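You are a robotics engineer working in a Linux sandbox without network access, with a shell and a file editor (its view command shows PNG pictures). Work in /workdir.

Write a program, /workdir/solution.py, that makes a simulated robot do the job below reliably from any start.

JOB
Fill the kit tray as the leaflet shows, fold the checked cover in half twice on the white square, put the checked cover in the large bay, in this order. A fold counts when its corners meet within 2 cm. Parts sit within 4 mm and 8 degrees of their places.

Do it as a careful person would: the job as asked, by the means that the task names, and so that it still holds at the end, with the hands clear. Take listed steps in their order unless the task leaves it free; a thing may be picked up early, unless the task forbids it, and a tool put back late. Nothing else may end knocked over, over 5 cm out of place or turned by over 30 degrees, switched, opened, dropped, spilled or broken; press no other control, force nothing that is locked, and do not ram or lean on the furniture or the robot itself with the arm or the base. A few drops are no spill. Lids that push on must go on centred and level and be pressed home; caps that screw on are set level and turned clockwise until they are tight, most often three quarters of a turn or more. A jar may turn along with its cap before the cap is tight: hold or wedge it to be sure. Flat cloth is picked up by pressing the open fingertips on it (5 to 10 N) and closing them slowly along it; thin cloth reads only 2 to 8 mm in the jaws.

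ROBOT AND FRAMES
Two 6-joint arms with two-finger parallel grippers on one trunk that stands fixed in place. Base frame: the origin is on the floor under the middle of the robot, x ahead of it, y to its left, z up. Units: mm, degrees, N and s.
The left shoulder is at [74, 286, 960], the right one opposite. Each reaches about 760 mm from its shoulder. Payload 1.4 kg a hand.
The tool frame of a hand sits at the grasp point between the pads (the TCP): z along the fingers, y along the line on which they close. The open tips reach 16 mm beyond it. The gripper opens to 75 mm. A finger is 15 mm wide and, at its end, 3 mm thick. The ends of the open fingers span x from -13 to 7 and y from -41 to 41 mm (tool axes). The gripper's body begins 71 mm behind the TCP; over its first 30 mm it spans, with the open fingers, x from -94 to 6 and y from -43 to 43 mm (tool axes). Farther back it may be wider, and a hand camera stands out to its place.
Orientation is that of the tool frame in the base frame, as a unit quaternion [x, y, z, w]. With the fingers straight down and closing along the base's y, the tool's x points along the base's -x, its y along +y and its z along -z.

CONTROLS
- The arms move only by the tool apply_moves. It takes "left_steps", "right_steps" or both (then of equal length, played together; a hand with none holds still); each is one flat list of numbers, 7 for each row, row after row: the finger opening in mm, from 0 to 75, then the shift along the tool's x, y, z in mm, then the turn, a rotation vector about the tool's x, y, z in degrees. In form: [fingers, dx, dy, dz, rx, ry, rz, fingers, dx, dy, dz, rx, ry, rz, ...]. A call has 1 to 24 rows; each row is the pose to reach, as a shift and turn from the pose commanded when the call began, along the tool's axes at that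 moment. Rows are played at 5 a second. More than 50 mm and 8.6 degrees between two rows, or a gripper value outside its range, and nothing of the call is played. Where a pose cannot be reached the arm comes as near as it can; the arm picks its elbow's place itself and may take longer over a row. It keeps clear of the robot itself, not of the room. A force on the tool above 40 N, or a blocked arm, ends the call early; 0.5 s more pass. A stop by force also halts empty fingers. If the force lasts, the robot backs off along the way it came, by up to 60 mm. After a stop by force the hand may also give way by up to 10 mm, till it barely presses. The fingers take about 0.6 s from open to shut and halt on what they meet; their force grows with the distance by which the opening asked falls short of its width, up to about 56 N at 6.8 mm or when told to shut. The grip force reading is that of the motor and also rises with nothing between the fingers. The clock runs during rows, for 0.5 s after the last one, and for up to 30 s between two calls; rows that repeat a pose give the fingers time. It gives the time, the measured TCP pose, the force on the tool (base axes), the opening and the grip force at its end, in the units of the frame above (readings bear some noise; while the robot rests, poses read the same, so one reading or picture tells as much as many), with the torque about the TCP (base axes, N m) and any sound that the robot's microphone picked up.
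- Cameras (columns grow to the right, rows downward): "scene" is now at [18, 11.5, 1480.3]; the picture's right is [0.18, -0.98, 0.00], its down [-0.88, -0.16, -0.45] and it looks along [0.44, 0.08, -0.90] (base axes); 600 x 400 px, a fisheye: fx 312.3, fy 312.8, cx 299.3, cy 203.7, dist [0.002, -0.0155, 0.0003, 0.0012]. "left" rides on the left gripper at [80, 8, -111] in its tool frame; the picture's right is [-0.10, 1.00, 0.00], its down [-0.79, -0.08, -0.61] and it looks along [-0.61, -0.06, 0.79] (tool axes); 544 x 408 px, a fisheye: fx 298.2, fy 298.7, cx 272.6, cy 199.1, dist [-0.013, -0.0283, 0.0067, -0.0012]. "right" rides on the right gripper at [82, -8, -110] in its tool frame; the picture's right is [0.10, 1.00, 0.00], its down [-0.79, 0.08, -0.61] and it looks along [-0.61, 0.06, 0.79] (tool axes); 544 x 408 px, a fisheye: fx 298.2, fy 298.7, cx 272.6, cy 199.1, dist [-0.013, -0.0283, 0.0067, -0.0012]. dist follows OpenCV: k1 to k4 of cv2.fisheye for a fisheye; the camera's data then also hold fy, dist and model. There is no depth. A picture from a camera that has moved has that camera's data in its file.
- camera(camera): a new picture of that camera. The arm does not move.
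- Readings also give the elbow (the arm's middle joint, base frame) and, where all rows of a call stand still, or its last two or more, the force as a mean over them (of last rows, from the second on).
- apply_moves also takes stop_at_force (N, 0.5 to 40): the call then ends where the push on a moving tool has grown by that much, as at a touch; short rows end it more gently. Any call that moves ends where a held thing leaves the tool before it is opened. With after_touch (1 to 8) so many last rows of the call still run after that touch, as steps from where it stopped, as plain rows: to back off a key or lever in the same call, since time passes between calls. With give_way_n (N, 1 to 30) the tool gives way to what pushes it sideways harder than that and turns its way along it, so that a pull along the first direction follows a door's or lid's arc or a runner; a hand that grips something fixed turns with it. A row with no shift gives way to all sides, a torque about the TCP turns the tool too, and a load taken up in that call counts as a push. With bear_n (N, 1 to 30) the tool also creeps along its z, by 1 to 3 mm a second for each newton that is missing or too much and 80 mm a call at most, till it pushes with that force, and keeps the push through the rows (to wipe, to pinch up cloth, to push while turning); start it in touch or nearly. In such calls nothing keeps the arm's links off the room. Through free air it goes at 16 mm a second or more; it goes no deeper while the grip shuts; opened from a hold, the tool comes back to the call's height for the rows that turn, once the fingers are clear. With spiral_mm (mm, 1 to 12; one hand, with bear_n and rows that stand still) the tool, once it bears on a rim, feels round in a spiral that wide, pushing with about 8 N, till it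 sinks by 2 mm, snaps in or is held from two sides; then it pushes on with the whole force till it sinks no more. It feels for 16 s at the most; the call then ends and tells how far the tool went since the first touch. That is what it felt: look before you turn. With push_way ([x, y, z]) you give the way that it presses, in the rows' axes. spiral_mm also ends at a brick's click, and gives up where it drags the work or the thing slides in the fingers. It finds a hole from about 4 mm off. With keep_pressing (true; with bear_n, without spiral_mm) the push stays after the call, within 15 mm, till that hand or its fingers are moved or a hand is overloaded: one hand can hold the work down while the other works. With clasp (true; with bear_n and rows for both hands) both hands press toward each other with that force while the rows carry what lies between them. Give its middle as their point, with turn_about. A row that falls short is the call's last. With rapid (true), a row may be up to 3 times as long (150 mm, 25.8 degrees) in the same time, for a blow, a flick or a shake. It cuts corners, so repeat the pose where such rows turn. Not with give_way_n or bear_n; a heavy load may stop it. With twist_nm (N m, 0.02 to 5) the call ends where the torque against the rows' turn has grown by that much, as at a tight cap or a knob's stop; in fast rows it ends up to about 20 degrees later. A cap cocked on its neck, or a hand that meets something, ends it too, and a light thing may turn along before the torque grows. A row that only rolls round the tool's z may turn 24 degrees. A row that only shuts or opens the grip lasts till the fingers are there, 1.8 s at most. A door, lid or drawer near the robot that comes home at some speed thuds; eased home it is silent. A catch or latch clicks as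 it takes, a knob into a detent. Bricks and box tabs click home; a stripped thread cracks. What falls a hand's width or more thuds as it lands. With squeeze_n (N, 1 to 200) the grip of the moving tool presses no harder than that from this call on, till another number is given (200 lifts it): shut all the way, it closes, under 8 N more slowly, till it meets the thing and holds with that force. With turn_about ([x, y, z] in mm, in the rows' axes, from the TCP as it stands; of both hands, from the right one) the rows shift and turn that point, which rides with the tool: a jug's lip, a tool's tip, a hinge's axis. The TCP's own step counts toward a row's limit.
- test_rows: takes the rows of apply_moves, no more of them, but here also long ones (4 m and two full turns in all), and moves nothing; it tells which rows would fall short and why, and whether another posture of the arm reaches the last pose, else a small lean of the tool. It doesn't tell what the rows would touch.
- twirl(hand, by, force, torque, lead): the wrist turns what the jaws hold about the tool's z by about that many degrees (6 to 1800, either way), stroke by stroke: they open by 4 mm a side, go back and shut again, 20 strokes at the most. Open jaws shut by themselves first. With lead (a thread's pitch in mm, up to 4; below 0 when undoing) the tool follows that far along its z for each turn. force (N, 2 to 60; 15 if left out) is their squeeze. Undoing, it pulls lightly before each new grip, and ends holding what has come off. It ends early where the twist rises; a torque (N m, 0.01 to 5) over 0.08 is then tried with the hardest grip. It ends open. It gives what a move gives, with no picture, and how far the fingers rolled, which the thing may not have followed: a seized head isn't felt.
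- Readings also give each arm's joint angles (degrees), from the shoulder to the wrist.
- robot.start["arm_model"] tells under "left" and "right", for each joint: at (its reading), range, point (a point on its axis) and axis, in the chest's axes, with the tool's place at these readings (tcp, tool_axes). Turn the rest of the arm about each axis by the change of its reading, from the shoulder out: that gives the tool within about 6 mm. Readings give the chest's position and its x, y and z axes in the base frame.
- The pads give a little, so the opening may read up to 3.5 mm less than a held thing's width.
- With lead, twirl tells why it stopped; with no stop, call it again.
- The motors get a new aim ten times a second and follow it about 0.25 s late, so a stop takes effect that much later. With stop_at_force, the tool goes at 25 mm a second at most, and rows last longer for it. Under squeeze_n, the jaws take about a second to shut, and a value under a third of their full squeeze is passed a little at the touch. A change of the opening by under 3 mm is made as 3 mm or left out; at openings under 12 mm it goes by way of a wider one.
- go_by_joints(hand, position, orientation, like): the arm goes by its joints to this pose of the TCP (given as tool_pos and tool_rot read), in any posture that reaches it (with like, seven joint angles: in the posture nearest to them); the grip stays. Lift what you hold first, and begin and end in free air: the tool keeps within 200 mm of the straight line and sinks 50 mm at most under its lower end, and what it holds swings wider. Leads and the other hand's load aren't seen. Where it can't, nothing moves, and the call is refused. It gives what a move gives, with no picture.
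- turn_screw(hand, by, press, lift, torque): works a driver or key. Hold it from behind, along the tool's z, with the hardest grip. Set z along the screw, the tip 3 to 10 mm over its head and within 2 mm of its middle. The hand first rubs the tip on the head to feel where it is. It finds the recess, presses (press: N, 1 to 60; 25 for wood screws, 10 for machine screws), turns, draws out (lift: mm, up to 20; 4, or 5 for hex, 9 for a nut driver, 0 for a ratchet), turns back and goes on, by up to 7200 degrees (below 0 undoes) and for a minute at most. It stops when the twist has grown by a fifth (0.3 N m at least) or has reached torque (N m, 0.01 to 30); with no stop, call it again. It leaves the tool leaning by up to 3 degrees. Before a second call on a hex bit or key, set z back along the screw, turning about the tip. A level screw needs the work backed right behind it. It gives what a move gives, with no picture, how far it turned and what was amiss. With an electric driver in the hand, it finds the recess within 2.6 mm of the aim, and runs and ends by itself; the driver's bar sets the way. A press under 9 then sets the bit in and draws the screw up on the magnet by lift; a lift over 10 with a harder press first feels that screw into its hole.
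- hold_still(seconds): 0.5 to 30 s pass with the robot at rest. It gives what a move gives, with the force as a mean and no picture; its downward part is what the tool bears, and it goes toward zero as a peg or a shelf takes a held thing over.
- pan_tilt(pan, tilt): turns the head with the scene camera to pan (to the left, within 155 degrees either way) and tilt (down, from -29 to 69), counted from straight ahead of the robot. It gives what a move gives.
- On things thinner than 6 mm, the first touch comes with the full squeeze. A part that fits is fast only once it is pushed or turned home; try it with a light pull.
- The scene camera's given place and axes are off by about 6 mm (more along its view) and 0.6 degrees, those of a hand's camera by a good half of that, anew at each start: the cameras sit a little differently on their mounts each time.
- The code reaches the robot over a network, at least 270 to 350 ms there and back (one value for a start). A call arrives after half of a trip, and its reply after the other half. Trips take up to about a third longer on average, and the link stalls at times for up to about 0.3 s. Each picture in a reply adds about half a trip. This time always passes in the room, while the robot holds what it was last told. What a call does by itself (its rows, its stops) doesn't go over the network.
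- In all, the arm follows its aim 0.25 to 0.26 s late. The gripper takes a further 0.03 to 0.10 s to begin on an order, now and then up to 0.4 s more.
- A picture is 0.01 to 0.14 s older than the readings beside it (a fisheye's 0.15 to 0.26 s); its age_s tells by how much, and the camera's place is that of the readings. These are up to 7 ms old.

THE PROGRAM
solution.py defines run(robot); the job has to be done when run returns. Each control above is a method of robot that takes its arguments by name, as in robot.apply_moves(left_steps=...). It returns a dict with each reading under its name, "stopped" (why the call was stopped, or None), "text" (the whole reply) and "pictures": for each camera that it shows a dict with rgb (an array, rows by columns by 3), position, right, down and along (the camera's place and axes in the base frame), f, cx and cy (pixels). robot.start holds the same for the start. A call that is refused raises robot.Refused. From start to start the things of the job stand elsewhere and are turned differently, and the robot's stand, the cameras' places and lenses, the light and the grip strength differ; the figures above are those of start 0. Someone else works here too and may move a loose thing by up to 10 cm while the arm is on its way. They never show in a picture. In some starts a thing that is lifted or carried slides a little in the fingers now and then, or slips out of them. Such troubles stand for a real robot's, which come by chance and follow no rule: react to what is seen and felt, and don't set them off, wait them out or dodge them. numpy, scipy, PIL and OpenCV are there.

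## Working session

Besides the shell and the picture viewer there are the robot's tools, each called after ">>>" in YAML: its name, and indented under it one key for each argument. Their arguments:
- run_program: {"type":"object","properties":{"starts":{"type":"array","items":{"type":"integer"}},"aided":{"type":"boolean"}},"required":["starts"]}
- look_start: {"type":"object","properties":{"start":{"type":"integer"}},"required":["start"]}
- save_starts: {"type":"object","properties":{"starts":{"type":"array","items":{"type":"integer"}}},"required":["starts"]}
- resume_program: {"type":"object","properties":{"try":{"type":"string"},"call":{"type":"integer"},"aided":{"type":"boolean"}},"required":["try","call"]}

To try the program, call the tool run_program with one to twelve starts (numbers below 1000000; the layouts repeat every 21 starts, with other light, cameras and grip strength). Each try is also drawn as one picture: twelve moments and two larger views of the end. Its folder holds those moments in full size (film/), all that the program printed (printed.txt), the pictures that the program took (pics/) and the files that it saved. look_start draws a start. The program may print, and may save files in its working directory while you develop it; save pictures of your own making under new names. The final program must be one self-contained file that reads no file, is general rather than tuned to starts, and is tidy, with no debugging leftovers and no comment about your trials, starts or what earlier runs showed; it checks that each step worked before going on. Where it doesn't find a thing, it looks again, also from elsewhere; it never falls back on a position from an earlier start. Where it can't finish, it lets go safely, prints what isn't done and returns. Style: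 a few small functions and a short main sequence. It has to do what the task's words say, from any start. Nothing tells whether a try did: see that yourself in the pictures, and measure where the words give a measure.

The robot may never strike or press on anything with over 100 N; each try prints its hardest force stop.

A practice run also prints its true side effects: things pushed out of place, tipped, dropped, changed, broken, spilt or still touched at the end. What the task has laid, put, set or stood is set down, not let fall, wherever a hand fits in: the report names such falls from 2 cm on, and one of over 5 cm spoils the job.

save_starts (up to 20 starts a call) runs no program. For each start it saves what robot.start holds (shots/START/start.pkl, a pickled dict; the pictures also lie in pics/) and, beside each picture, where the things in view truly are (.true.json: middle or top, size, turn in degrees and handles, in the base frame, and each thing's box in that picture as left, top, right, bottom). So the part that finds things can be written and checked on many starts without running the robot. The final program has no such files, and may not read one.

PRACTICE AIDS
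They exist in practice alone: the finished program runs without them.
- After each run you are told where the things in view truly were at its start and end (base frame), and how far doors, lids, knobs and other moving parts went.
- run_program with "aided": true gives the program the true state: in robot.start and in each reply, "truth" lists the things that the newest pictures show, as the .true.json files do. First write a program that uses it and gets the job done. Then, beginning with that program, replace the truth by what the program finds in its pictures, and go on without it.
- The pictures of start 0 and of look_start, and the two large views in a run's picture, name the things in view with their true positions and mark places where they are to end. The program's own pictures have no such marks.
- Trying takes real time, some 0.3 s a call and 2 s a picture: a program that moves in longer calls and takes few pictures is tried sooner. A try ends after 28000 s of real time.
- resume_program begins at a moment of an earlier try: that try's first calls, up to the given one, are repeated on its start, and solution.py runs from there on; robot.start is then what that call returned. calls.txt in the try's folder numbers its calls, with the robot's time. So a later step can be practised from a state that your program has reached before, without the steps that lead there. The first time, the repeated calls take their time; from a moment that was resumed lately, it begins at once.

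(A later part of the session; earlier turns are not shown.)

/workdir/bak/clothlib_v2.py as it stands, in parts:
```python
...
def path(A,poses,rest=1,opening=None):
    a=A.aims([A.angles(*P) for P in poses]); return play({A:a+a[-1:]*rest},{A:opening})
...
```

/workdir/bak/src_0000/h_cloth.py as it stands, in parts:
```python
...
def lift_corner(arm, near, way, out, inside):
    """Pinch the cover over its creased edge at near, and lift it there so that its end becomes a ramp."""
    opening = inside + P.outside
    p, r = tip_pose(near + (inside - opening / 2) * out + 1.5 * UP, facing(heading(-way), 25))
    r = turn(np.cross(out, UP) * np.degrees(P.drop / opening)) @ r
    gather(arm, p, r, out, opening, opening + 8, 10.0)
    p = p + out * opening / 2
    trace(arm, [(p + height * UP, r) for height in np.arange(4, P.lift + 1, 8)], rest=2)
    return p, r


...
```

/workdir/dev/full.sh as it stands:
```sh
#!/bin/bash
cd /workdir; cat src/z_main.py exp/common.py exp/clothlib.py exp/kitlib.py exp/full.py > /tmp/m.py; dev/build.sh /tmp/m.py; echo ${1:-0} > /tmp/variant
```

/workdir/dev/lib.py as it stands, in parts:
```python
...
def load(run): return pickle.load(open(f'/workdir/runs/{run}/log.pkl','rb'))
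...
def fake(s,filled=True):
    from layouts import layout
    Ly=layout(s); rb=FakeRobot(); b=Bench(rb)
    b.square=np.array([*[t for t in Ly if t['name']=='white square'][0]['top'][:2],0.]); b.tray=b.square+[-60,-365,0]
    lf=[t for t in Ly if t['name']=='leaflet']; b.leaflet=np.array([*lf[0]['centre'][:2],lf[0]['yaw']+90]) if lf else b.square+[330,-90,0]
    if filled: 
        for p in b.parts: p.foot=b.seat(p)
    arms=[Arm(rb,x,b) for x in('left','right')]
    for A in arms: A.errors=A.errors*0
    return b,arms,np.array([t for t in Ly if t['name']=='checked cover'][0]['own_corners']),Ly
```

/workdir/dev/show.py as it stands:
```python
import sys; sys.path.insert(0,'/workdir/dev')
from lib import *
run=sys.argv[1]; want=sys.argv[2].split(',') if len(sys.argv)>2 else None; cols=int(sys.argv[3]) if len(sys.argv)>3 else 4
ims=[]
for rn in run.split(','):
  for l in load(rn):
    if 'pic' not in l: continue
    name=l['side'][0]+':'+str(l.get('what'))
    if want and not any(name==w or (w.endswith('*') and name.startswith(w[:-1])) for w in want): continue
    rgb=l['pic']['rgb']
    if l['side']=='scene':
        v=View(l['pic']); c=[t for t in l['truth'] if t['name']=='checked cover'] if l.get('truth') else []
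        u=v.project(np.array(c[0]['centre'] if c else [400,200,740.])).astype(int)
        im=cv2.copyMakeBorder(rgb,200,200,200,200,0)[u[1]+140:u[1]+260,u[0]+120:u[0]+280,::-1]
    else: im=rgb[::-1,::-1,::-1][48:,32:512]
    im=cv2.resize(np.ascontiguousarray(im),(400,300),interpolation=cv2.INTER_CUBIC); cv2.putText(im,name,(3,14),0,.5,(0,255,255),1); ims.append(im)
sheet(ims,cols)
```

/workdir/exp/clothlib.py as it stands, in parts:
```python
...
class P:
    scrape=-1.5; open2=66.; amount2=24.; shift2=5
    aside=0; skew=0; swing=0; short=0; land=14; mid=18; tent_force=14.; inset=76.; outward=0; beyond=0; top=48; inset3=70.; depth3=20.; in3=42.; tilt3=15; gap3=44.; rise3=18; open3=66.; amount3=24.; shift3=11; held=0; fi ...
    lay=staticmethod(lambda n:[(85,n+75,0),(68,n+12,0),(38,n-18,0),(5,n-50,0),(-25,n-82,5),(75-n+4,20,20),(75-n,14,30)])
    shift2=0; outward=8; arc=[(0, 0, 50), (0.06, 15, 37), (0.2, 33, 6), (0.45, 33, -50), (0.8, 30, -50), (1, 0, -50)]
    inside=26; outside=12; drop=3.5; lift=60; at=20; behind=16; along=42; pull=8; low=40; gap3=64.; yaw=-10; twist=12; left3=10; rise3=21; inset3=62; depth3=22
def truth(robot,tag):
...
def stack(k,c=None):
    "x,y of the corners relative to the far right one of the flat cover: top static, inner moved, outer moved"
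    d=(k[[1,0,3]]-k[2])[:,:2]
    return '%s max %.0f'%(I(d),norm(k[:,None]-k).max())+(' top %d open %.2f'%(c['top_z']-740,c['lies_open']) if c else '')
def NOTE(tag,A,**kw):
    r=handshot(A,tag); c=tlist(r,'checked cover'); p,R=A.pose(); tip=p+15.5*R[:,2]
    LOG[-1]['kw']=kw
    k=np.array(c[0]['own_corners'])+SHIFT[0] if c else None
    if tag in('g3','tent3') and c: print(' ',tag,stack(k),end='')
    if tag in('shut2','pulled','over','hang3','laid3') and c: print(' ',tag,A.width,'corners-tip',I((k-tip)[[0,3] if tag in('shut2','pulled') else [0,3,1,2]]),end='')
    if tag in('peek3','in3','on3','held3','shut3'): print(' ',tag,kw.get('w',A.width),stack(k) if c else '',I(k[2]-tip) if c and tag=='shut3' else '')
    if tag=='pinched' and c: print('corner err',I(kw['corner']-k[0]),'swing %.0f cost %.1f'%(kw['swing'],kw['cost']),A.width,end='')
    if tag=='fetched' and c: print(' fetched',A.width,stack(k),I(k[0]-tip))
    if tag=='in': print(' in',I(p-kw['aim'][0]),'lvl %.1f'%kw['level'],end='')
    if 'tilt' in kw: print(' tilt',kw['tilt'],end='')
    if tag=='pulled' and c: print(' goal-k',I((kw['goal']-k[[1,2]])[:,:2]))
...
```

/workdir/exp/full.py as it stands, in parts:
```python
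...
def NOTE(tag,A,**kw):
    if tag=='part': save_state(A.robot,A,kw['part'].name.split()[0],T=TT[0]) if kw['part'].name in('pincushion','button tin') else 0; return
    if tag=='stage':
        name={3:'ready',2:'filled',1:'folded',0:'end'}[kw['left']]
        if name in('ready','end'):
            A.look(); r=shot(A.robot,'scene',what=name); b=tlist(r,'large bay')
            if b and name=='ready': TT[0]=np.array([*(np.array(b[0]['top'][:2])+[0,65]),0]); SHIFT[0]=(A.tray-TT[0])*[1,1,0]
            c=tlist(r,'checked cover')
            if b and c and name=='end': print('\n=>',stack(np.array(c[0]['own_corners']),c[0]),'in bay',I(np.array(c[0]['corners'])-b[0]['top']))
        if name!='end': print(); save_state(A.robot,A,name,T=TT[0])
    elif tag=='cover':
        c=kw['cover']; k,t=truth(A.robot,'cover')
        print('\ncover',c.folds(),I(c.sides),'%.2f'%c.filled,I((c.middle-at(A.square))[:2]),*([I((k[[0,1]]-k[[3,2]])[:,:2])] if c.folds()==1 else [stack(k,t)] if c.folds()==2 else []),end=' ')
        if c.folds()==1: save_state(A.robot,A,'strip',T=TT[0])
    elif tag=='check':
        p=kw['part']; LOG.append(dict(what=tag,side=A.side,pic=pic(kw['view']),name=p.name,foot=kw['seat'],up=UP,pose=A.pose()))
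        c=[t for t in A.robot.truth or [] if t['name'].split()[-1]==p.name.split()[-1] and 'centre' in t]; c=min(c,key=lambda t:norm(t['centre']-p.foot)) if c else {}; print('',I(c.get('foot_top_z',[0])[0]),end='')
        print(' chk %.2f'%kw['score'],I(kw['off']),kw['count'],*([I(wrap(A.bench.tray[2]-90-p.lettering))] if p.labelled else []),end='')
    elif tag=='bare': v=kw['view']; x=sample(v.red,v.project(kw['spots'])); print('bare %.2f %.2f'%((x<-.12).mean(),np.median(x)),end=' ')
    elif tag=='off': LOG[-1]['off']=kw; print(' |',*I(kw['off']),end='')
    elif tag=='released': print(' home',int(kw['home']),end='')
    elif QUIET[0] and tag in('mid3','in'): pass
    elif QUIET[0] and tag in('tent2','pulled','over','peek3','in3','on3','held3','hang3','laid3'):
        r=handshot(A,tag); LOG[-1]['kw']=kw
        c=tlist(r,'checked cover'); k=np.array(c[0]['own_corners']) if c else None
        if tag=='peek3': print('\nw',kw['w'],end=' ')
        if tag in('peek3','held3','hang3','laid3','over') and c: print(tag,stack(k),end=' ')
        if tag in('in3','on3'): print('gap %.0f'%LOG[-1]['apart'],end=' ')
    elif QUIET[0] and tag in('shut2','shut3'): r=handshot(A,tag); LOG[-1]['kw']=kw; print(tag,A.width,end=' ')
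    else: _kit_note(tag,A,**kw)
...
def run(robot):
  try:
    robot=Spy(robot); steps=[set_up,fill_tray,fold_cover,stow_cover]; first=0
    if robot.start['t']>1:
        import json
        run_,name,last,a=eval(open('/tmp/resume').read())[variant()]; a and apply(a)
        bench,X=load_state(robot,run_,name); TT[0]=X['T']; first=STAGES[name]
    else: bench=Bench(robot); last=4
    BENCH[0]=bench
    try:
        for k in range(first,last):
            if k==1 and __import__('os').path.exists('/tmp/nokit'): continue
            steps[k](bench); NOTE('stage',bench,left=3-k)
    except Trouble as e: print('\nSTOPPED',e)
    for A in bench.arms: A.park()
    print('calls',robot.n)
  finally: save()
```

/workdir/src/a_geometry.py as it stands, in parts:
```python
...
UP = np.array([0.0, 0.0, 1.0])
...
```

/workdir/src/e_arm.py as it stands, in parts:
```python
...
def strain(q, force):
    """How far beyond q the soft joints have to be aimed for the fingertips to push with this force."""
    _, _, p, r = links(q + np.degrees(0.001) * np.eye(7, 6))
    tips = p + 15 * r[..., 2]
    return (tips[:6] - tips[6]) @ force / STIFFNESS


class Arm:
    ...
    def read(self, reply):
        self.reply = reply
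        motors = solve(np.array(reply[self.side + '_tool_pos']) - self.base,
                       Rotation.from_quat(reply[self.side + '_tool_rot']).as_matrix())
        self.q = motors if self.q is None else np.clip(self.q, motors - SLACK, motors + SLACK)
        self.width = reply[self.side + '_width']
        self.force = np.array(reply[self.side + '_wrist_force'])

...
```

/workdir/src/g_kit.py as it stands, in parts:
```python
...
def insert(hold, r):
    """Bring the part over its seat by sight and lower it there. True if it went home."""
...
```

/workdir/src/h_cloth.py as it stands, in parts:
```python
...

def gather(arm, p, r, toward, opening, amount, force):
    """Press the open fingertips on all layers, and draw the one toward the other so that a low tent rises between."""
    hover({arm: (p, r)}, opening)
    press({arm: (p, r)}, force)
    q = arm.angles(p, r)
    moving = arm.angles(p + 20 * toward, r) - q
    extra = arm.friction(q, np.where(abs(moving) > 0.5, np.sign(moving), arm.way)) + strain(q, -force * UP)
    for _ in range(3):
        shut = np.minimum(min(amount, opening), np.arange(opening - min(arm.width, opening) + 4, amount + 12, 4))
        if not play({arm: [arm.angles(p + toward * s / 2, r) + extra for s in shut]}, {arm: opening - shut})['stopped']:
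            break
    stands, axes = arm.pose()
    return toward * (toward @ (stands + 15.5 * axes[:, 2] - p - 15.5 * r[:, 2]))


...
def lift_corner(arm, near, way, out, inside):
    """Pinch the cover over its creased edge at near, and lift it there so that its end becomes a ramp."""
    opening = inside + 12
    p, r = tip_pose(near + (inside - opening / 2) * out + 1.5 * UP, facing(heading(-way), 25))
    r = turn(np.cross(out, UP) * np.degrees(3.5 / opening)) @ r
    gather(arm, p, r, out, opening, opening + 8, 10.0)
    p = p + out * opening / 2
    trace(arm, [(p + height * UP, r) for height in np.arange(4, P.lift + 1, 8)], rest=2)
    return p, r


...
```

View /workdir/m.png

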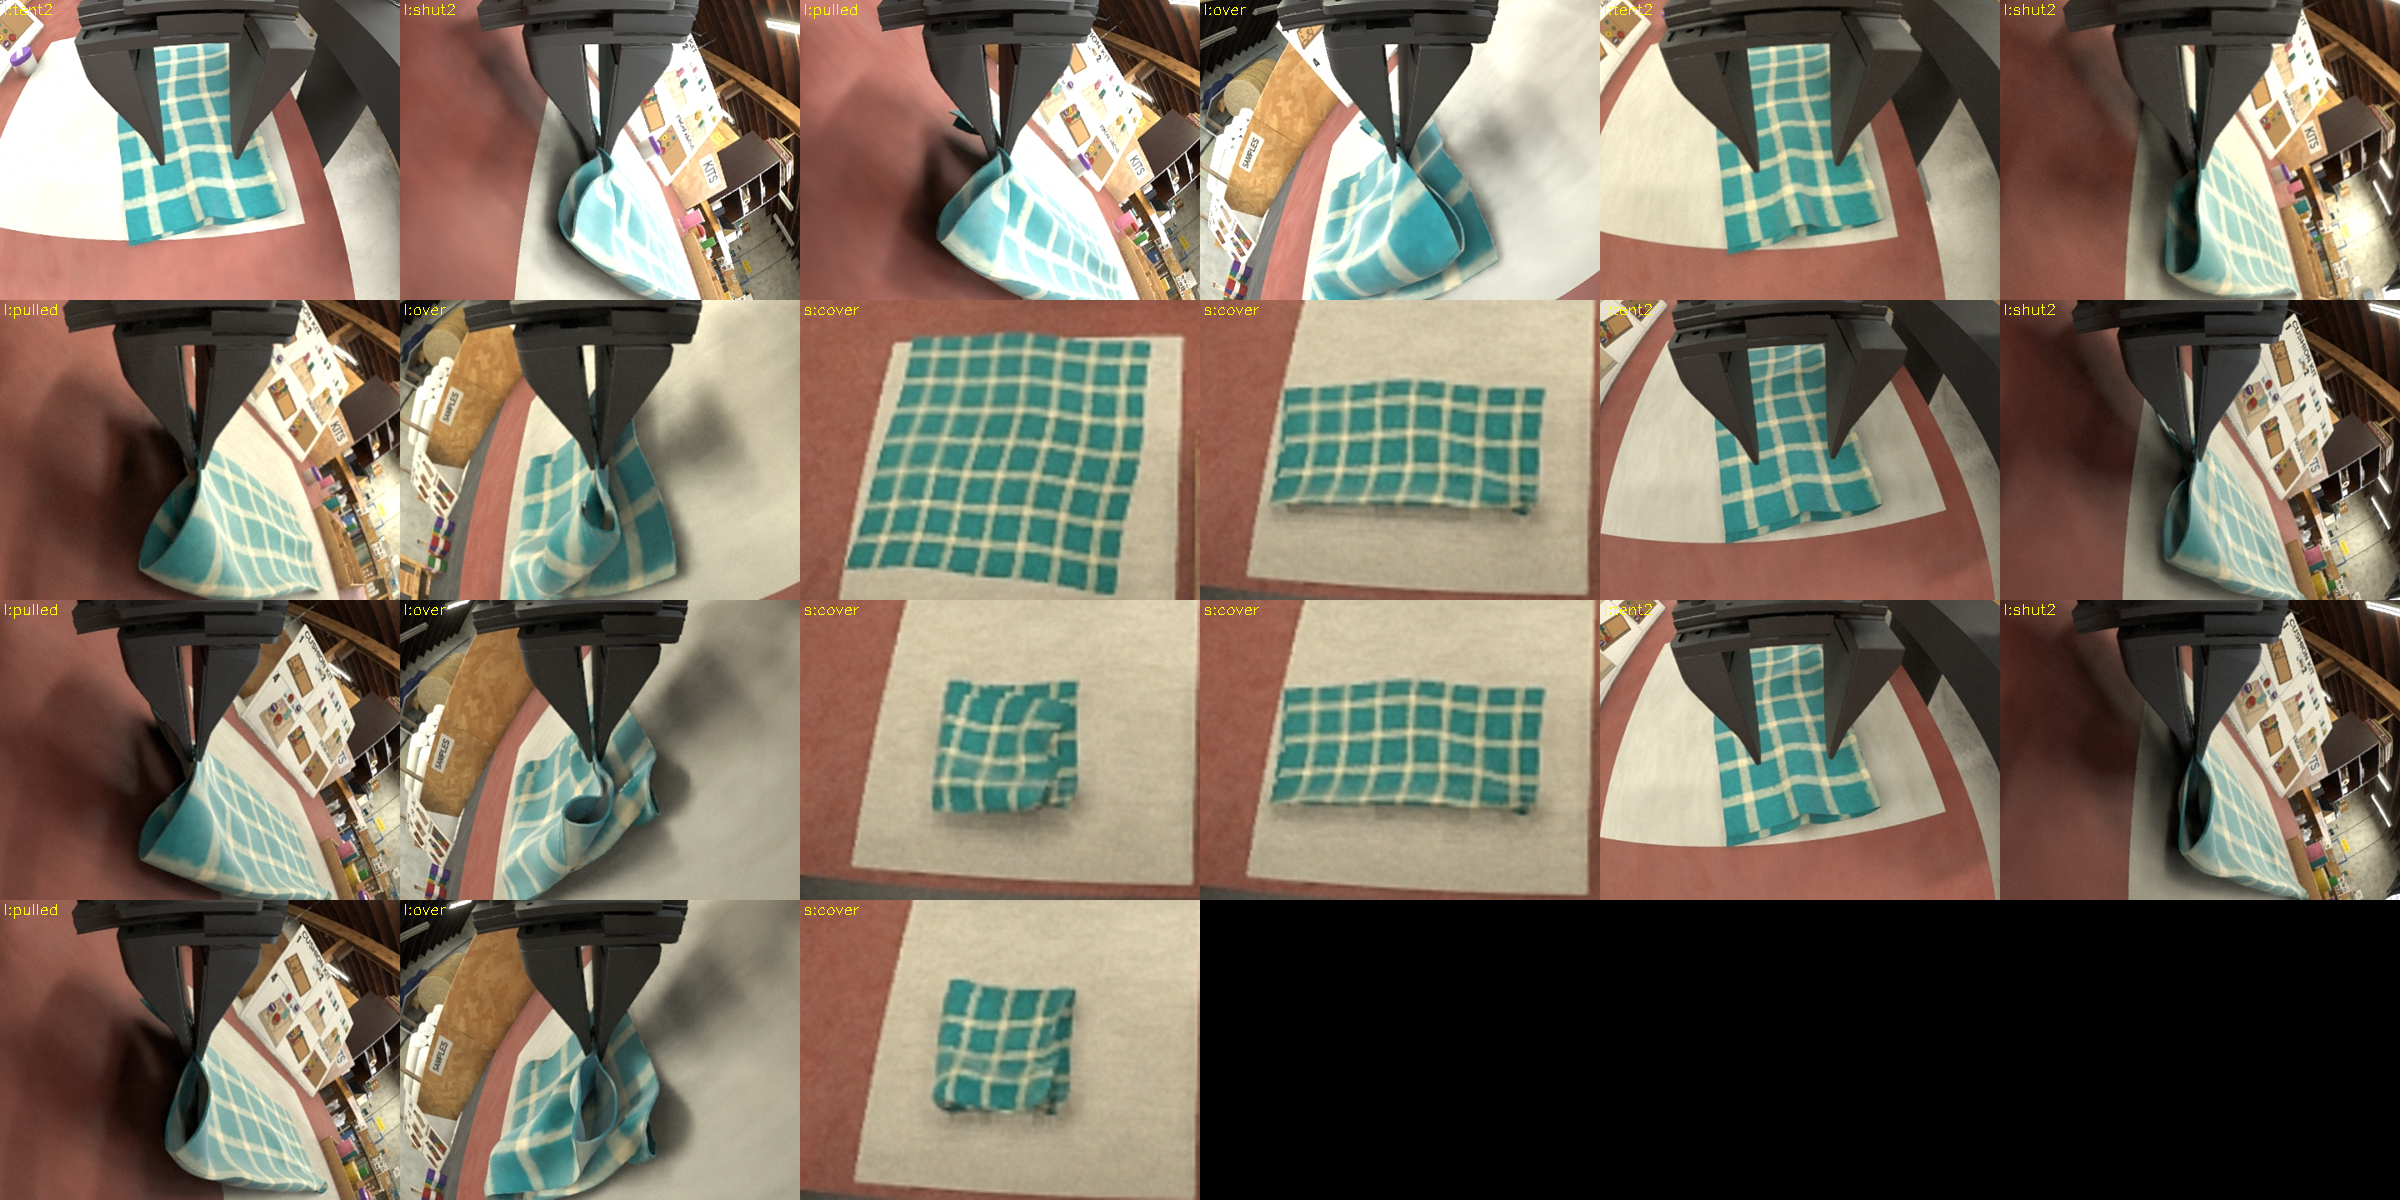

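```bash
cd /workdir; cat > dev/f3.py <<'E'
import sys; sys.path.insert(0,'dev')
from lib import *
def I(a): return np.round(a).astype(int).tolist()
for run in sys.argv[1].split(','):
    L=load(run); seq=[]
    for e in L:
        c=[t for t in e.get('truth') or [] if t['name']=='checked cover']
        if c: seq.append((e.get('what'),np.array(c[0]['own_corners']),e))
    names=[s[0] for s in seq]
    i=names.index('shut2'); j=names.index('over')
    tip=lambda e:e['pose'][0]+15.5*e['pose'][1][:,2]
    print(run,names[max(0,i-3):j+3])
    for n,k,e in seq[max(0,i-3):i]: print('  ',n,'k0,k3',I(k[[0,3],:2]),'k1,k2',I(k[[1,2],:2]),I(e['kw']['mouth']) if 'mouth' in e.get('kw',{}) else '')
    print('   shut tip',I(tip(seq[i][2])),'over tip',I(tip(seq[j][2])),'final-tip',I(seq[j+1][1][[0,3,1,2],:2]-tip(seq[j][2])[:2]))
E
python3 dev/f3.py 073_start9,074_start1,075_start2,110_start9,111_start1,128_start7,129_start7
```

```text
073_start9 ['tent2', 'mouth', 'in', 'shut2', 'pulled', 'over', '2done']
   tent2 k0,k3 [[408, 328], [407, 324]] k1,k2 [[434, 26], [437, 23]] [339, 303, 740]
   mouth k0,k3 [[408, 328], [407, 324]] k1,k2 [[434, 26], [437, 23]] 
   in k0,k3 [[403, 323], [405, 318]] k1,k2 [[434, 25], [437, 22]] 
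   shut tip [343, 286, 757] over tip [361, 107, 755] final-tip [[64, -10], [71, -13], [69, -8], [73, -11]]
074_start1 ['tent2', 'mouth', 'in', 'shut2', 'pulled', 'over', '2done']
   tent2 k0,k3 [[400, 377], [399, 371]] k1,k2 [[431, 76], [433, 72]] [339, 369, 740]
   mouth k0,k3 [[400, 377], [399, 371]] k1,k2 [[431, 76], [433, 72]] 
   in k0,k3 [[399, 376], [400, 371]] k1,k2 [[431, 76], [433, 72]] 
   shut tip [343, 352, 756] over tip [365, 171, 754] final-tip [[63, -22], [63, -23], [63, -25], [65, -28]]
075_start2 ['tent2', 'mouth', 'in', 'shut2', 'pulled', 'over', '2done']
   tent2 k0,k3 [[416, 447], [415, 443]] k1,k2 [[435, 144], [440, 142]] [339, 426, 740]
   mouth k0,k3 [[416, 447], [415, 443]] k1,k2 [[435, 144], [440, 142]] 
   in k0,k3 [[415, 445], [416, 442]] k1,k2 [[435, 144], [440, 142]] 
   shut tip [341, 407, 757] over tip [349, 260, 754] final-tip [[80, -18], [80, -17], [76, -15], [80, -17]]
110_start9 ['peek', 'mouth', 'in', 'shut2', 'tent3', 'pulled', 'over', '2done', 'peek']
   peek k0,k3 [[409, 328], [408, 324]] k1,k2 [[434, 26], [437, 23]] [349, 303, 740]
   mouth k0,k3 [[409, 328], [408, 324]] k1,k2 [[434, 26], [437, 23]] 
   in k0,k3 [[402, 325], [404, 321]] k1,k2 [[434, 26], [437, 23]] 
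   shut tip [349, 284, 756] over tip [357, 114, 766] final-tip [[53, -21], [59, -29], [68, -7], [73, -8]]
111_start1 ['peek', 'mouth', 'in', 'shut2', 'tent3', 'pulled', 'over', '2done', 'peek']
   peek k0,k3 [[399, 377], [398, 372]] k1,k2 [[432, 77], [434, 73]] [347, 369, 740]
   mouth k0,k3 [[399, 377], [398, 372]] k1,k2 [[432, 77], [434, 73]] 
   in k0,k3 [[398, 375], [399, 370]] k1,k2 [[432, 77], [434, 73]] 
   shut tip [351, 351, 757] over tip [356, 175, 766] final-tip [[50, -36], [53, -35], [67, -15], [69, -18]]
128_start7 ['peek', 'mouth', 'in', 'shut2', 'pulled', 'over', 'cover', 'peek3']
   peek k0,k3 [[414, 423], [413, 415]] k1,k2 [[421, 120], [430, 114]] [352, 404, 740]
   mouth k0,k3 [[414, 423], [413, 415]] k1,k2 [[421, 120], [430, 114]] 
   in k0,k3 [[406, 420], [410, 412]] k1,k2 [[421, 120], [430, 114]] 
   shut tip [353, 385, 757] over tip [338, 208, 755] final-tip [[57, -14], [52, -16], [77, -17], [86, -19]]
129_start7 ['cover', 'tent2', 'shut2', 'pulled', 'over', 'cover', 'peek3']
   cover k0,k3 [[427, 418], [426, 411]] k1,k2 [[418, 115], [427, 109]] 
   tent2 k0,k3 [[411, 423], [410, 416]] k1,k2 [[421, 120], [430, 115]] [346, 403, 740]
   shut tip [348, 385, 755] over tip [365, 216, 754] final-tip [[60, -23], [63, -22], [59, -15], [68, -21]]
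```

```bash
cd /workdir; python3 - <<'E'
s=open('src/h_cloth.py').read()
s=s.replace("def gather(arm, p, r, toward, opening, amount, force):","def gather(arm, p, r, toward, opening, amount, force, shove=0.0):")
s=s.replace("+ strain(q, -force * UP)\n    for _ in range(3):","+ strain(q, shove * toward - force * UP)\n    for _ in range(3):")
s=s.replace("""np.degrees(3.5 / opening)) @ r
    gather(arm, p, r, out, opening, opening + 8, 10.0)
""","""np.degrees(P.drop / opening)) @ r
    aside = gather(arm, p, r, out, opening, opening + 8, P.force3, P.shove)
    NOTE('pinch3', arm, aside=aside @ out - opening / 2)
""")
open('src/h_cloth.py','w').write(s)
s=open('exp/clothlib.py').read()
s=s.replace("twist=12;","twist=12; force3=10; shove=0; stop='';")
open('exp/clothlib.py','w').write(s)
s=open('exp/full.py').read()
s=s.replace("def NOTE(tag,A,**kw):\n","def NOTE(tag,A,**kw):\n    _full_note(tag,A,**kw)\n    if tag==P.stop: raise Stop()\nclass Stop(Exception): pass\ndef _full_note(tag,A,**kw):\n")
s=s.replace("('tent2','pulled','over','peek3',","('tent2','pulled','over','pinch3','peek3',")
s=s.replace("        if tag=='peek3': print('\\nw',kw['w'],end=' ')","        if tag=='pinch3': print('\\npinch off %.1f w'%kw['aside'],A.width,stack(k) if c else '',end=' ')\n        if tag=='peek3': print('w',kw['w'],end=' ')")
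s=s.replace("    except Trouble as e:","    except Stop: return\n    except Trouble as e:")
open('exp/full.py','w').write(s)
E
cat > /tmp/resume <<'E'
[(r,'folded',4,dict(v,stop='bare')) for v in (dict(drop=3.5,force3=7,shove=2),dict(drop=8,force3=6,shove=3,inside=30)) for r in ('075_start2','073_start9')]
E
dev/full.sh
```

```text
1903 solution.py
```

>>> resume_program:
  try: "075_start2"
  call: 106
  aided: true

```text
start 2: the program ran to its end; ended at 292 s after 15 calls; force stops 0; side effects: ck cover is still touched; picture: runs/136_start2/film.png
truly, at the start (base frame, mm): thread spool middle [500.0, -15.0, 768.0], turned 65.0 degrees; thread spool middle [560.0, -70.0, 768.0], turned -77.0 degrees; braid reel middle [584.0, 31.0, 760.0], turned 19.0 degrees; needle tube middle [577.0, 160.0, 769.0], turned 54.0 degrees; button tin middle [470.0, 76.0, 760.0], turned 22.0 degrees; pincushion middle [583.0, -137.0, 763.0], turned 15.0 degrees; checked cover middle [362.0, 318.0, 741.0], its own corners [[232.0, 498.0, 741.0], [184.0, 200.0, 742.0], [483.0, 145.0, 741.0], [531.0, 444.0, 741.0]], 100% lying open; white square top [385.0, 290.0, 740.0], turned -90.0 degrees; large bay top [325.0, -140.0, 745.0], turned -90.0 degrees; leaflet middle [738.0, 162.0, 873.0], turned -89.0 degrees; kit tray middle [325.0, -75.0, 758.0], turned -90.0 degrees
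truly, at the end (base frame, mm): thread spool middle [500.0, -15.0, 768.0], turned 65.0 degrees; thread spool middle [560.0, -70.0, 768.0], turned -77.0 degrees; braid reel middle [584.0, 31.0, 760.0], turned 19.0 degrees; needle tube middle [577.0, 160.0, 769.0], turned 54.0 degrees; button tin middle [470.0, 76.0, 760.0], turned 22.0 degrees; pincushion middle [583.0, -137.0, 763.0], turned 15.0 degrees; checked cover middle [352.0, 304.0, 762.0], its own corners [[414.0, 229.0, 745.0], [421.0, 238.0, 741.0], [425.0, 236.0, 742.0], [423.0, 236.0, 744.0]], 22% lying open; white square top [385.0, 290.0, 740.0], turned -90.0 degrees; large bay top [325.0, -140.0, 745.0], turned -90.0 degrees; kit tray middle [325.0, -75.0, 758.0], turned -90.0 degrees; leaflet middle [738.0, 162.0, 873.0], turned -89.0 degrees
{'drop': 3.5, 'force3': 7, 'shove': 2, 'stop': 'bare'}

pinch off 7.0 w 3.4 [[-5, 1], [-8, -10], [0, 0]] max 13 w 3.4 peek3 [[-4, 2], [-11, -7], [-2, 0]] max 13 bare 0.00 0.05
```

>>> resume_program:
  try: "073_start9"
  call: 107
  aided: true

```text
start 9: the program ran to its end; ended at 294 s after 15 calls; force stops 0; side effects: ck cover is still touched; picture: runs/137_start9/film.png
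truly, at the start (base frame, mm): thread spool middle [698.0, -395.0, 768.0], turned 22.0 degrees; thread spool middle [553.0, -143.0, 768.0], turned -168.0 degrees; braid reel middle [395.0, -449.0, 760.0], turned -39.0 degrees; needle tube middle [520.0, -239.0, 769.0], turned -92.0 degrees; button tin middle [634.0, 46.0, 760.0], turned 123.0 degrees; pincushion middle [612.0, -322.0, 763.0], turned -173.0 degrees; checked cover middle [429.0, 167.0, 741.0], its own corners [[261.0, 311.0, 741.0], [285.0, 10.0, 742.0], [588.0, 28.0, 741.0], [564.0, 330.0, 741.0]], 100% lying open; white square top [435.0, 140.0, 740.0], turned -90.0 degrees; large bay top [375.0, -290.0, 745.0], turned -90.0 degrees; kit tray middle [375.0, -225.0, 758.0], turned -90.0 degrees
truly, at the end (base frame, mm): thread spool middle [698.0, -395.0, 768.0], turned 22.0 degrees; thread spool middle [553.0, -143.0, 768.0], turned -168.0 degrees; needle tube middle [520.0, -239.0, 769.0], turned -92.0 degrees; button tin middle [634.0, 46.0, 760.0], turned 123.0 degrees; pincushion middle [612.0, -322.0, 763.0], turned -173.0 degrees; checked cover middle [347.0, 148.0, 764.0], its own corners [[421.0, 91.0, 747.0], [424.0, 93.0, 741.0], [429.0, 91.0, 742.0], [425.0, 90.0, 744.0]], 22% lying open; white square top [435.0, 140.0, 740.0], turned -90.0 degrees; large bay top [375.0, -290.0, 745.0], turned -90.0 degrees; kit tray middle [375.0, -225.0, 758.0], turned -90.0 degrees; leaflet middle [788.0, 68.0, 873.0], turned -93.0 degrees
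{'drop': 3.5, 'force3': 7, 'shove': 2, 'stop': 'bare'}

pinch off 7.6 w 4.1 [[-4, 2], [-1, 2], [2, 0]] max 7 w 4.0 peek3 [[-5, 2], [-8, 0], [-4, -1]] max 9 bare 0.00 -0.02
```

>>> resume_program:
  try: "075_start2"
  call: 106
  aided: true

```text
start 2: the program ran to its end; ended at 294 s after 16 calls; force stops 0; side effects: ck cover is still touched; picture: runs/138_start2/film.png
truly, at the start (base frame, mm): thread spool middle [500.0, -15.0, 768.0], turned 65.0 degrees; thread spool middle [560.0, -70.0, 768.0], turned -77.0 degrees; braid reel middle [584.0, 31.0, 760.0], turned 19.0 degrees; needle tube middle [577.0, 160.0, 769.0], turned 54.0 degrees; button tin middle [470.0, 76.0, 760.0], turned 22.0 degrees; pincushion middle [583.0, -137.0, 763.0], turned 15.0 degrees; checked cover middle [362.0, 318.0, 741.0], its own corners [[232.0, 498.0, 741.0], [184.0, 200.0, 742.0], [483.0, 145.0, 741.0], [531.0, 444.0, 741.0]], 100% lying open; white square top [385.0, 290.0, 740.0], turned -90.0 degrees; large bay top [325.0, -140.0, 745.0], turned -90.0 degrees; leaflet middle [738.0, 162.0, 873.0], turned -89.0 degrees; kit tray middle [325.0, -75.0, 758.0], turned -90.0 degrees
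truly, at the end (base frame, mm): thread spool middle [500.0, -15.0, 768.0], turned 65.0 degrees; thread spool middle [560.0, -70.0, 768.0], turned -77.0 degrees; braid reel middle [584.0, 31.0, 760.0], turned 19.0 degrees; needle tube middle [577.0, 160.0, 769.0], turned 54.0 degrees; button tin middle [470.0, 76.0, 760.0], turned 22.0 degrees; pincushion middle [583.0, -137.0, 763.0], turned 15.0 degrees; checked cover middle [351.0, 305.0, 765.0], its own corners [[416.0, 236.0, 745.0], [424.0, 247.0, 741.0], [428.0, 244.0, 742.0], [427.0, 245.0, 744.0]], 22% lying open; white square top [385.0, 290.0, 740.0], turned -90.0 degrees; large bay top [325.0, -140.0, 745.0], turned -90.0 degrees; kit tray middle [325.0, -75.0, 758.0], turned -90.0 degrees; leaflet middle [738.0, 162.0, 873.0], turned -89.0 degrees
{'drop': 8, 'force3': 6, 'shove': 3, 'inside': 30, 'stop': 'bare'}

pinch off 12.7 w 3.4 [[-5, 1], [-11, -13], [0, 0]] max 17 w 3.4 peek3 [[-4, 3], [-12, -8], [-1, 1]] max 15 bare 0.00 0.05
```

>>> resume_program:
  try: "073_start9"
  call: 107
  aided: true

```text
start 9: the program ran to its end; ended at 289 s after 15 calls; force stops 0; side effects: ck cover is still touched; picture: runs/139_start9/film.png
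truly, at the start (base frame, mm): thread spool middle [698.0, -395.0, 768.0], turned 22.0 degrees; thread spool middle [553.0, -143.0, 768.0], turned -168.0 degrees; braid reel middle [395.0, -449.0, 760.0], turned -39.0 degrees; needle tube middle [520.0, -239.0, 769.0], turned -92.0 degrees; button tin middle [634.0, 46.0, 760.0], turned 123.0 degrees; pincushion middle [612.0, -322.0, 763.0], turned -173.0 degrees; checked cover middle [429.0, 167.0, 741.0], its own corners [[261.0, 311.0, 741.0], [285.0, 10.0, 742.0], [588.0, 28.0, 741.0], [564.0, 330.0, 741.0]], 100% lying open; white square top [435.0, 140.0, 740.0], turned -90.0 degrees; large bay top [375.0, -290.0, 745.0], turned -90.0 degrees; kit tray middle [375.0, -225.0, 758.0], turned -90.0 degrees
truly, at the end (base frame, mm): thread spool middle [698.0, -395.0, 768.0], turned 22.0 degrees; thread spool middle [553.0, -143.0, 768.0], turned -168.0 degrees; needle tube middle [520.0, -239.0, 769.0], turned -92.0 degrees; button tin middle [634.0, 46.0, 760.0], turned 123.0 degrees; pincushion middle [612.0, -322.0, 763.0], turned -173.0 degrees; checked cover middle [370.0, 158.0, 756.0], its own corners [[423.0, 87.0, 743.0], [460.0, 114.0, 741.0], [463.0, 112.0, 742.0], [438.0, 90.0, 741.0]], 26% lying open; white square top [435.0, 140.0, 740.0], turned -90.0 degrees; large bay top [375.0, -290.0, 745.0], turned -90.0 degrees; kit tray middle [375.0, -225.0, 758.0], turned -90.0 degrees; leaflet middle [788.0, 68.0, 873.0], turned -93.0 degrees
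{'drop': 8, 'force3': 6, 'shove': 3, 'inside': 30, 'stop': 'bare'}

pinch off 10.0 w 8.5 [[-4, 1], [-11, -6], [0, -3]] max 13 w 8.3 peek3 [[-3, 2], [-40, -25], [-25, -22]] max 47 bare 0.56 -0.22
```

```bash
cd /workdir; python3 dev/show.py 136_start2,137_start9,138_start2,139_start9 'l:pinch3,r:peek3' 4
```

```text
(no output)
```

View /workdir/m.png

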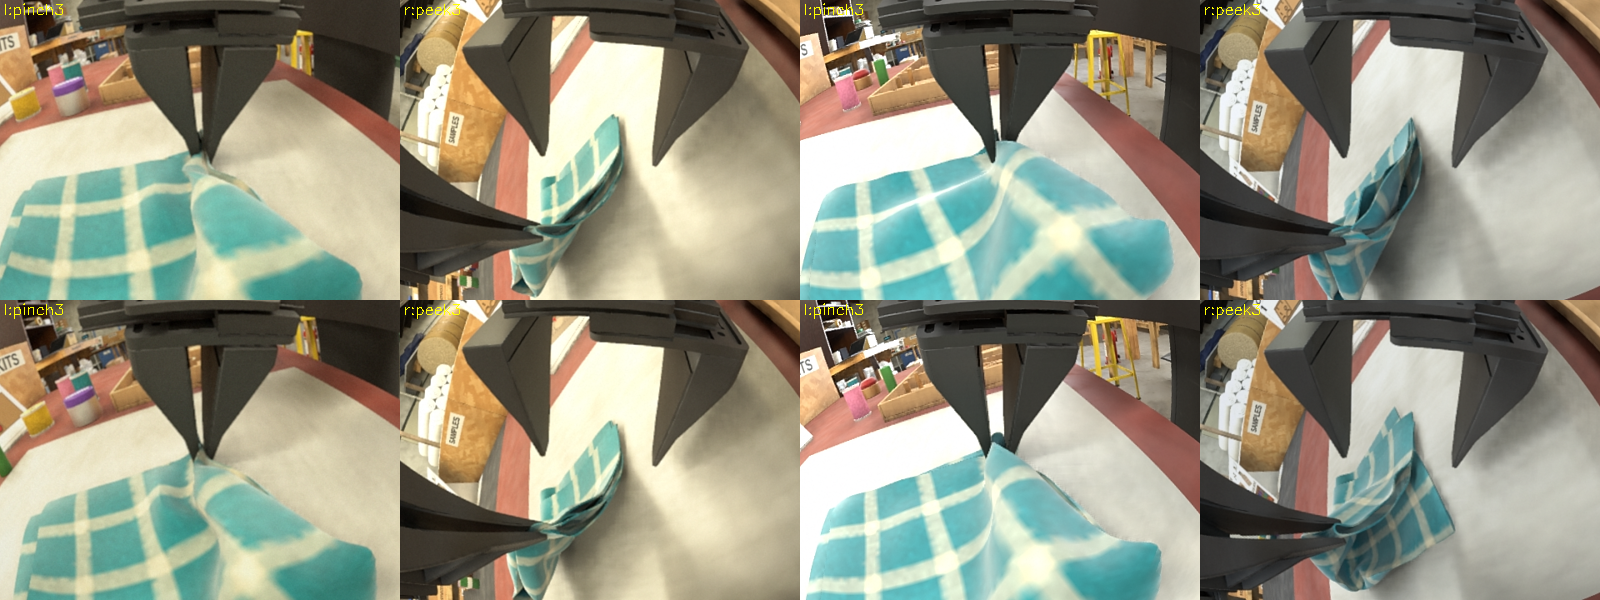

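```bash
cd /workdir; sed -n 60,330p src/b_vision.py | grep -nE "^def |^[A-Z_]+ =" ; grep -n "def place_tray" -A22 src/b_vision.py; cat src/c_parts.py
```

```text
1:def disc(radius):
5:def grow(mask, radius):
9:def shrink(mask, radius):
13:def dark(view):
20:def unhidden(view):
24:def wood(view):
28:def table_red(view):
32:def white(view):
36:def teal(view):
42:def straight(a, b, outward, spacing=6.0):
49:def circle(centre, radius, outward=1, n=36):
56:def edge_points(view, shades, outline, span, usable):
75:def fit_outline(view, shades, model, spread, spans, usable):
96:def brightness(view):
103:TRAY_HALF = np.array([100.0, 163.0])
105:WALLS = [((-98, -161), (-98, 161)), ((98, -161), (98, 161)), ((-98, -161), (98, -161)), ((-98, 161), (98, 161)),
107:CUPS = [((0, 66), 13.8), ((-64, 66), 27.1), ((-64, 128), 24.95)]
108:PEGS = [(64, 128), (64, 66), (0, 128)]
111:def tray_outline(half=2.0):
127:def fit_tray(view, p, r, spans, usable, shift=30.0, lean=8.0):
135:def ridges(view, width):
140:def search_tray(view, p, r, usable):
156:SQUARE_HALF = 182.0
157:LEAFLET = np.array([[-96.0, -210, 0], [-96, 210, 0], [58, 210, 265], [58, -210, 265]])
160:def placed(points, place):
165:def rectangle(half_x, half_y, height=0.0):
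170:def border(corners, spacing=6.0):
177:def scan(view, terms, low, high, steps):
192:def scan_shape(view, inside, outside, corners, low, high, steps):
199:def scan_tray(view):
204:def place_tray(view):
212:def scan_table(view):
224:def level_head(view, tray, square):
239:def finger_outline(width):
249:def fit_mount(view, p, r, width):
263:def place_tray(view):
264-    tray, sure = scan_tray(view)
265-    if sure < 1.1:
266-        raise Trouble('the tray is not in sight')
267-    return tray + fit_outline(view, [(brightness(view), np.inf)], lambda x: view.own(placed(TRAY_EDGES[::2], tray + x)),
268-                              (10, 10, 2), (3, 2, 2, 1.5, 1.5), unhidden(view))[0]
269-
270-
271-def scan_table(view):
272-    """The places of the tray, the white square and the leaflet's stand."""
273-    tray, sure = scan_tray(view)
274-    square, surer = scan_shape(view, white(view) + 0.6 * grow(teal(view), 2), table_red(view),
275-                               rectangle(SQUARE_HALF, SQUARE_HALF), (250, -100, -6), (620, 500, 6), (12, 12, 6))
276-    if min(sure, surer) < 1.2:
277-        raise Trouble('the tray or the white square is not in sight')
278-    leaflet, _ = scan_shape(view, white(view), ~white(view), LEAFLET, (square[0] + 200, -250, -6),
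279-                            (square[0] + 500, 500, 6), (12, 12, 6))
280-    return tray, square, leaflet
281-
282-
283-def level_head(view, tray, square):
284-    """Correct the head camera's pose by the tray's and the square's edges. Gives the correction and both places."""
285-    edges = border(rectangle(SQUARE_HALF, SQUARE_HALF))


# ---------------------------------------------------------------- finding the parts

def tinted(view, hue, width, least):
    """How much each pixel has this hue, and at least this strength of it; the table's red sets the white balance."""
    table = table_red(view)
    red, blue = view.red - np.median(view.red[table]) + 0.39, view.blue - np.median(view.blue[table]) - 0.055
    off = wrap(np.degrees(np.arctan2(blue, red)) - hue) / width
    return (np.exp(-off ** 4) * np.clip((np.hypot(red, blue) - least) / 0.12, 0, 1) * (view.light > 35)).astype(np.float32)


def ring(radius, height, degrees):
    return [(radius * np.cos(a), radius * np.sin(a), height) for a in np.radians(degrees)]


def toward(view, feet, ups):
    """Axes for parts that stand on feet: z along ups, x toward the camera."""
    across = unit(np.cross(ups, view.p - feet))
    return np.stack(np.broadcast_arrays(np.cross(across, ups), across, ups), -1)


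class Band:
    """A stretch of one colour on a part. mix weighs red, green and blue so that it is lighter than all around it."""

    def __init__(self, tint, mix, profile, topped=True):
        self.tint, self.mix, self.topped = tint, np.array(mix, np.float32), topped
        self.surface = np.array([ring(radius, height, range(0, 360, 5)) for height, radius in profile]).reshape(-1, 3)
        (low, wide), (high, narrow) = profile[0], profile[-1]
        levels = [(z, np.interp(z, *np.transpose(profile))) for z in np.linspace(low + 2.5, high - 2.5, 4)]
        self.side = [point for z, radius in levels for point in ring(radius, z, (-55, 0, 55))]
        self.outside = [point for z, radius in levels for point in ring(radius + 4, z, (-90, 90))]
        self.outside += ring(wide + 2, low - 2, (-40, -15, 15, 40))

    def outline(self, view, foot, axes):
        """The band's edges, in the part's own axes."""
        hull = self.surface[cv2.convexHull(view.project(self.surface @ axes.T + foot).astype(np.float32),
                                           returnPoints=False)[:, 0]]
        edges = np.concatenate([straight(a, b, unit((a + b) / 2 - hull.mean(0)), 3.0)[::1 + (norm(b - a) < 6)]
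                                for a, b in zip(hull, np.roll(hull, -1, 0))])
        if self.topped:
            return edges
        high, radius = self.surface[-1, 2], norm(self.surface[-1, :2])
        near = circle((0, 0, high), radius, n=72)[np.r_[-14:15]]
        near[:, 2] = near[:, 0] + 0.2 * UP
        return np.concatenate([edges[edges[:, 0, 2] < high - 2], near])


class Part:
    """A round part. It belongs at seat in the tray, where it is guided from the height entry down."""

    def __init__(self, name, radius, height, seat, entry, grip, bands, labelled=False):
        self.name, self.radius, self.height, self.entry, self.grip, self.bands = name, radius, height, entry, grip, bands
        self.seat = np.array([*seat, FLOOR])
        self.labelled, self.foot, self.up, self.lettering, self.seated = labelled, None, UP, None, False

    def post(self):
        top = self.foot + self.height * self.up
        return *self.foot[:2], *top[:2], self.radius, max(self.foot[2], top[2]) - TABLE + self.radius * norm(self.up[:2])

    def shape(self, foot, up):
        """Points round the part's foot and top."""
        side = unit(np.cross(up, [0.3, 0.1, 0.01]))
        rims = [ring(self.radius + 1, height, range(0, 360, 30)) for height in (0, self.height)]
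        return np.reshape(rims, (-1, 3)) @ np.array([side, np.cross(up, side), up]) + foot

    def match(self, view, feet, ups=UP, usable=1.0):
        """How well the part's colours fit the picture, from 0 to 1, if it stands on each of feet."""
        axes = toward(view, feet, ups).swapaxes(-1, -2)

        def share(likeness, points):
            return sample(blur(likeness * usable, 0.6), view.project(feet[:, None] + np.array(points) @ axes)).mean(1)
        bands = [(band, tinted(view, *band.tint)) for band in self.bands if band.tint]
        sides = np.mean([share(likeness, band.side) - share(likeness, band.outside) for band, likeness in bands], 0)
        top = share(np.maximum(bands[0][1], white(view)), ring(0.6 * self.radius, self.height - 2, range(30, 360, 60)))
        beyond = share(bands[0][1], ring(self.radius + 4, self.height + 3, (140, 180, 220)))
        return sides * (0.5 + 0.5 * top - 0.3 * beyond)

    def fit(self, view, foot, up, ways, spans=(7, 5, 3, 2, 2)):
        """Fit the part's edges. ways holds shifts and turns as big as they may be. Gives foot, up and the count that fit."""
        axes = toward(view, foot, up)
        outlines = [band.outline(view, foot, axes) for band in self.bands]
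        shades = [(view.soft @ band.mix / 100, len(outline)) for band, outline in zip(self.bands, outlines)]
        edges, ways = (np.concatenate(outlines) - self.grip * UP) @ axes.T, np.array(ways, float)

        def model(x):
            return view.own(edges @ turn(x @ ways[:, 3:]).T + foot + self.grip * up + x @ ways[:, :3])
        x, good, _ = fit_outline(view, shades, model, np.ones(len(ways)), spans, view.clear)
        leant = turn(x @ ways[:, 3:]) @ up
        return foot + x @ ways[:, :3] + self.grip * (up - leant), leant, good.sum()


def covered(view, points):
    """The pixels behind the convex shape that the points span."""
    hull = cv2.convexHull(view.project(points).astype(np.int32))
    return cv2.fillConvexPoly(np.zeros(view.light.shape, np.uint8), hull, 1) > 0


def patch(middle, reach, step):
    """A level grid of points round middle."""
    offsets = np.arange(-reach, reach + 0.01, step)
    return middle + np.stack(np.meshgrid(offsets, offsets, [0], indexing='ij'), -1).reshape(-1, 3)


def read_label(view, top):
    """The heading along which the lettering on the tin's lid runs."""
    rows, columns = np.mgrid[-24:25, -68:69] / 4
    green = np.log(view.rgb[..., 1] + 10)

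    def label(degrees):
        return sample(green, view.project(top + np.stack([columns, -rows, 0 * rows], -1) @ about(2, degrees).T))
    word = cv2.putText(np.zeros((32, 122), np.float32), 'BUTTONS', (0, 26), cv2.FONT_HERSHEY_SIMPLEX, 1, 1, 3)
    word = blur(cv2.resize(word, (112, 24)), 1.5)
    axis = max(range(180), key=lambda degrees: label(degrees).mean())
    return min((axis, axis - 180), key=lambda d: cv2.matchTemplate(label(d)[6:-6], word, cv2.TM_CCOEFF_NORMED).min())


def spool(name, hue, mix, radius, height, seat):
    return Part(name, radius, height, seat, PEG_TOP, height - 14,
                [Band((hue, 22, 0.1), mix, [(2.5, radius - 1), (height - 4.5, radius - 1)], topped=False),
                 Band(None, mix, [(height - 0.01, radius - 2.3), (height, radius - 2.3)])])


def kit():
    """The parts, in the order of the leaflet's steps."""
    dome = [(27, 22.9), (31, 23.3), (35, 22.3), (38.7, 20), (42.5, 15), (44.5, 8)]
    return [spool('pink spool', 30, (0.5, -2, 1.5), 17, 56, PEGS[0]),
            spool('teal spool', 172, (-1.5, 0.75, 0.75), 17, 56, PEGS[1]),
            Part('needle tube', 11.3, 58, CUPS[0][0], CUP_TOP, 42,
                 [Band((235, 25, 0.15), (-1, 1.3, -0.3), [(0, 11.15), (56, 11.15), (57.5, 9.7)])]),
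            spool('braid reel', 276, (0.1, 0.9, -1), 25, 40, PEGS[2]),
            Part('pincushion', 24, 45, CUPS[1][0], CUP_TOP, 24,
                 [Band((-7, 22, 0.48), (0.1, -0.8, 0.1), dome),
                  Band((303, 20, 0.15), (-0.6, 2, -1.4), [(0, 24), (26, 24), (27, 23)], topped=False)]),
            Part('button tin', 22, 40, CUPS[2][0], CUP_TOP, 28,
                 [Band((64, 20, 0.15), (-0.3, -0.7, 1), [(29, 22), (39, 22), (40, 21)])], labelled=True)]
```

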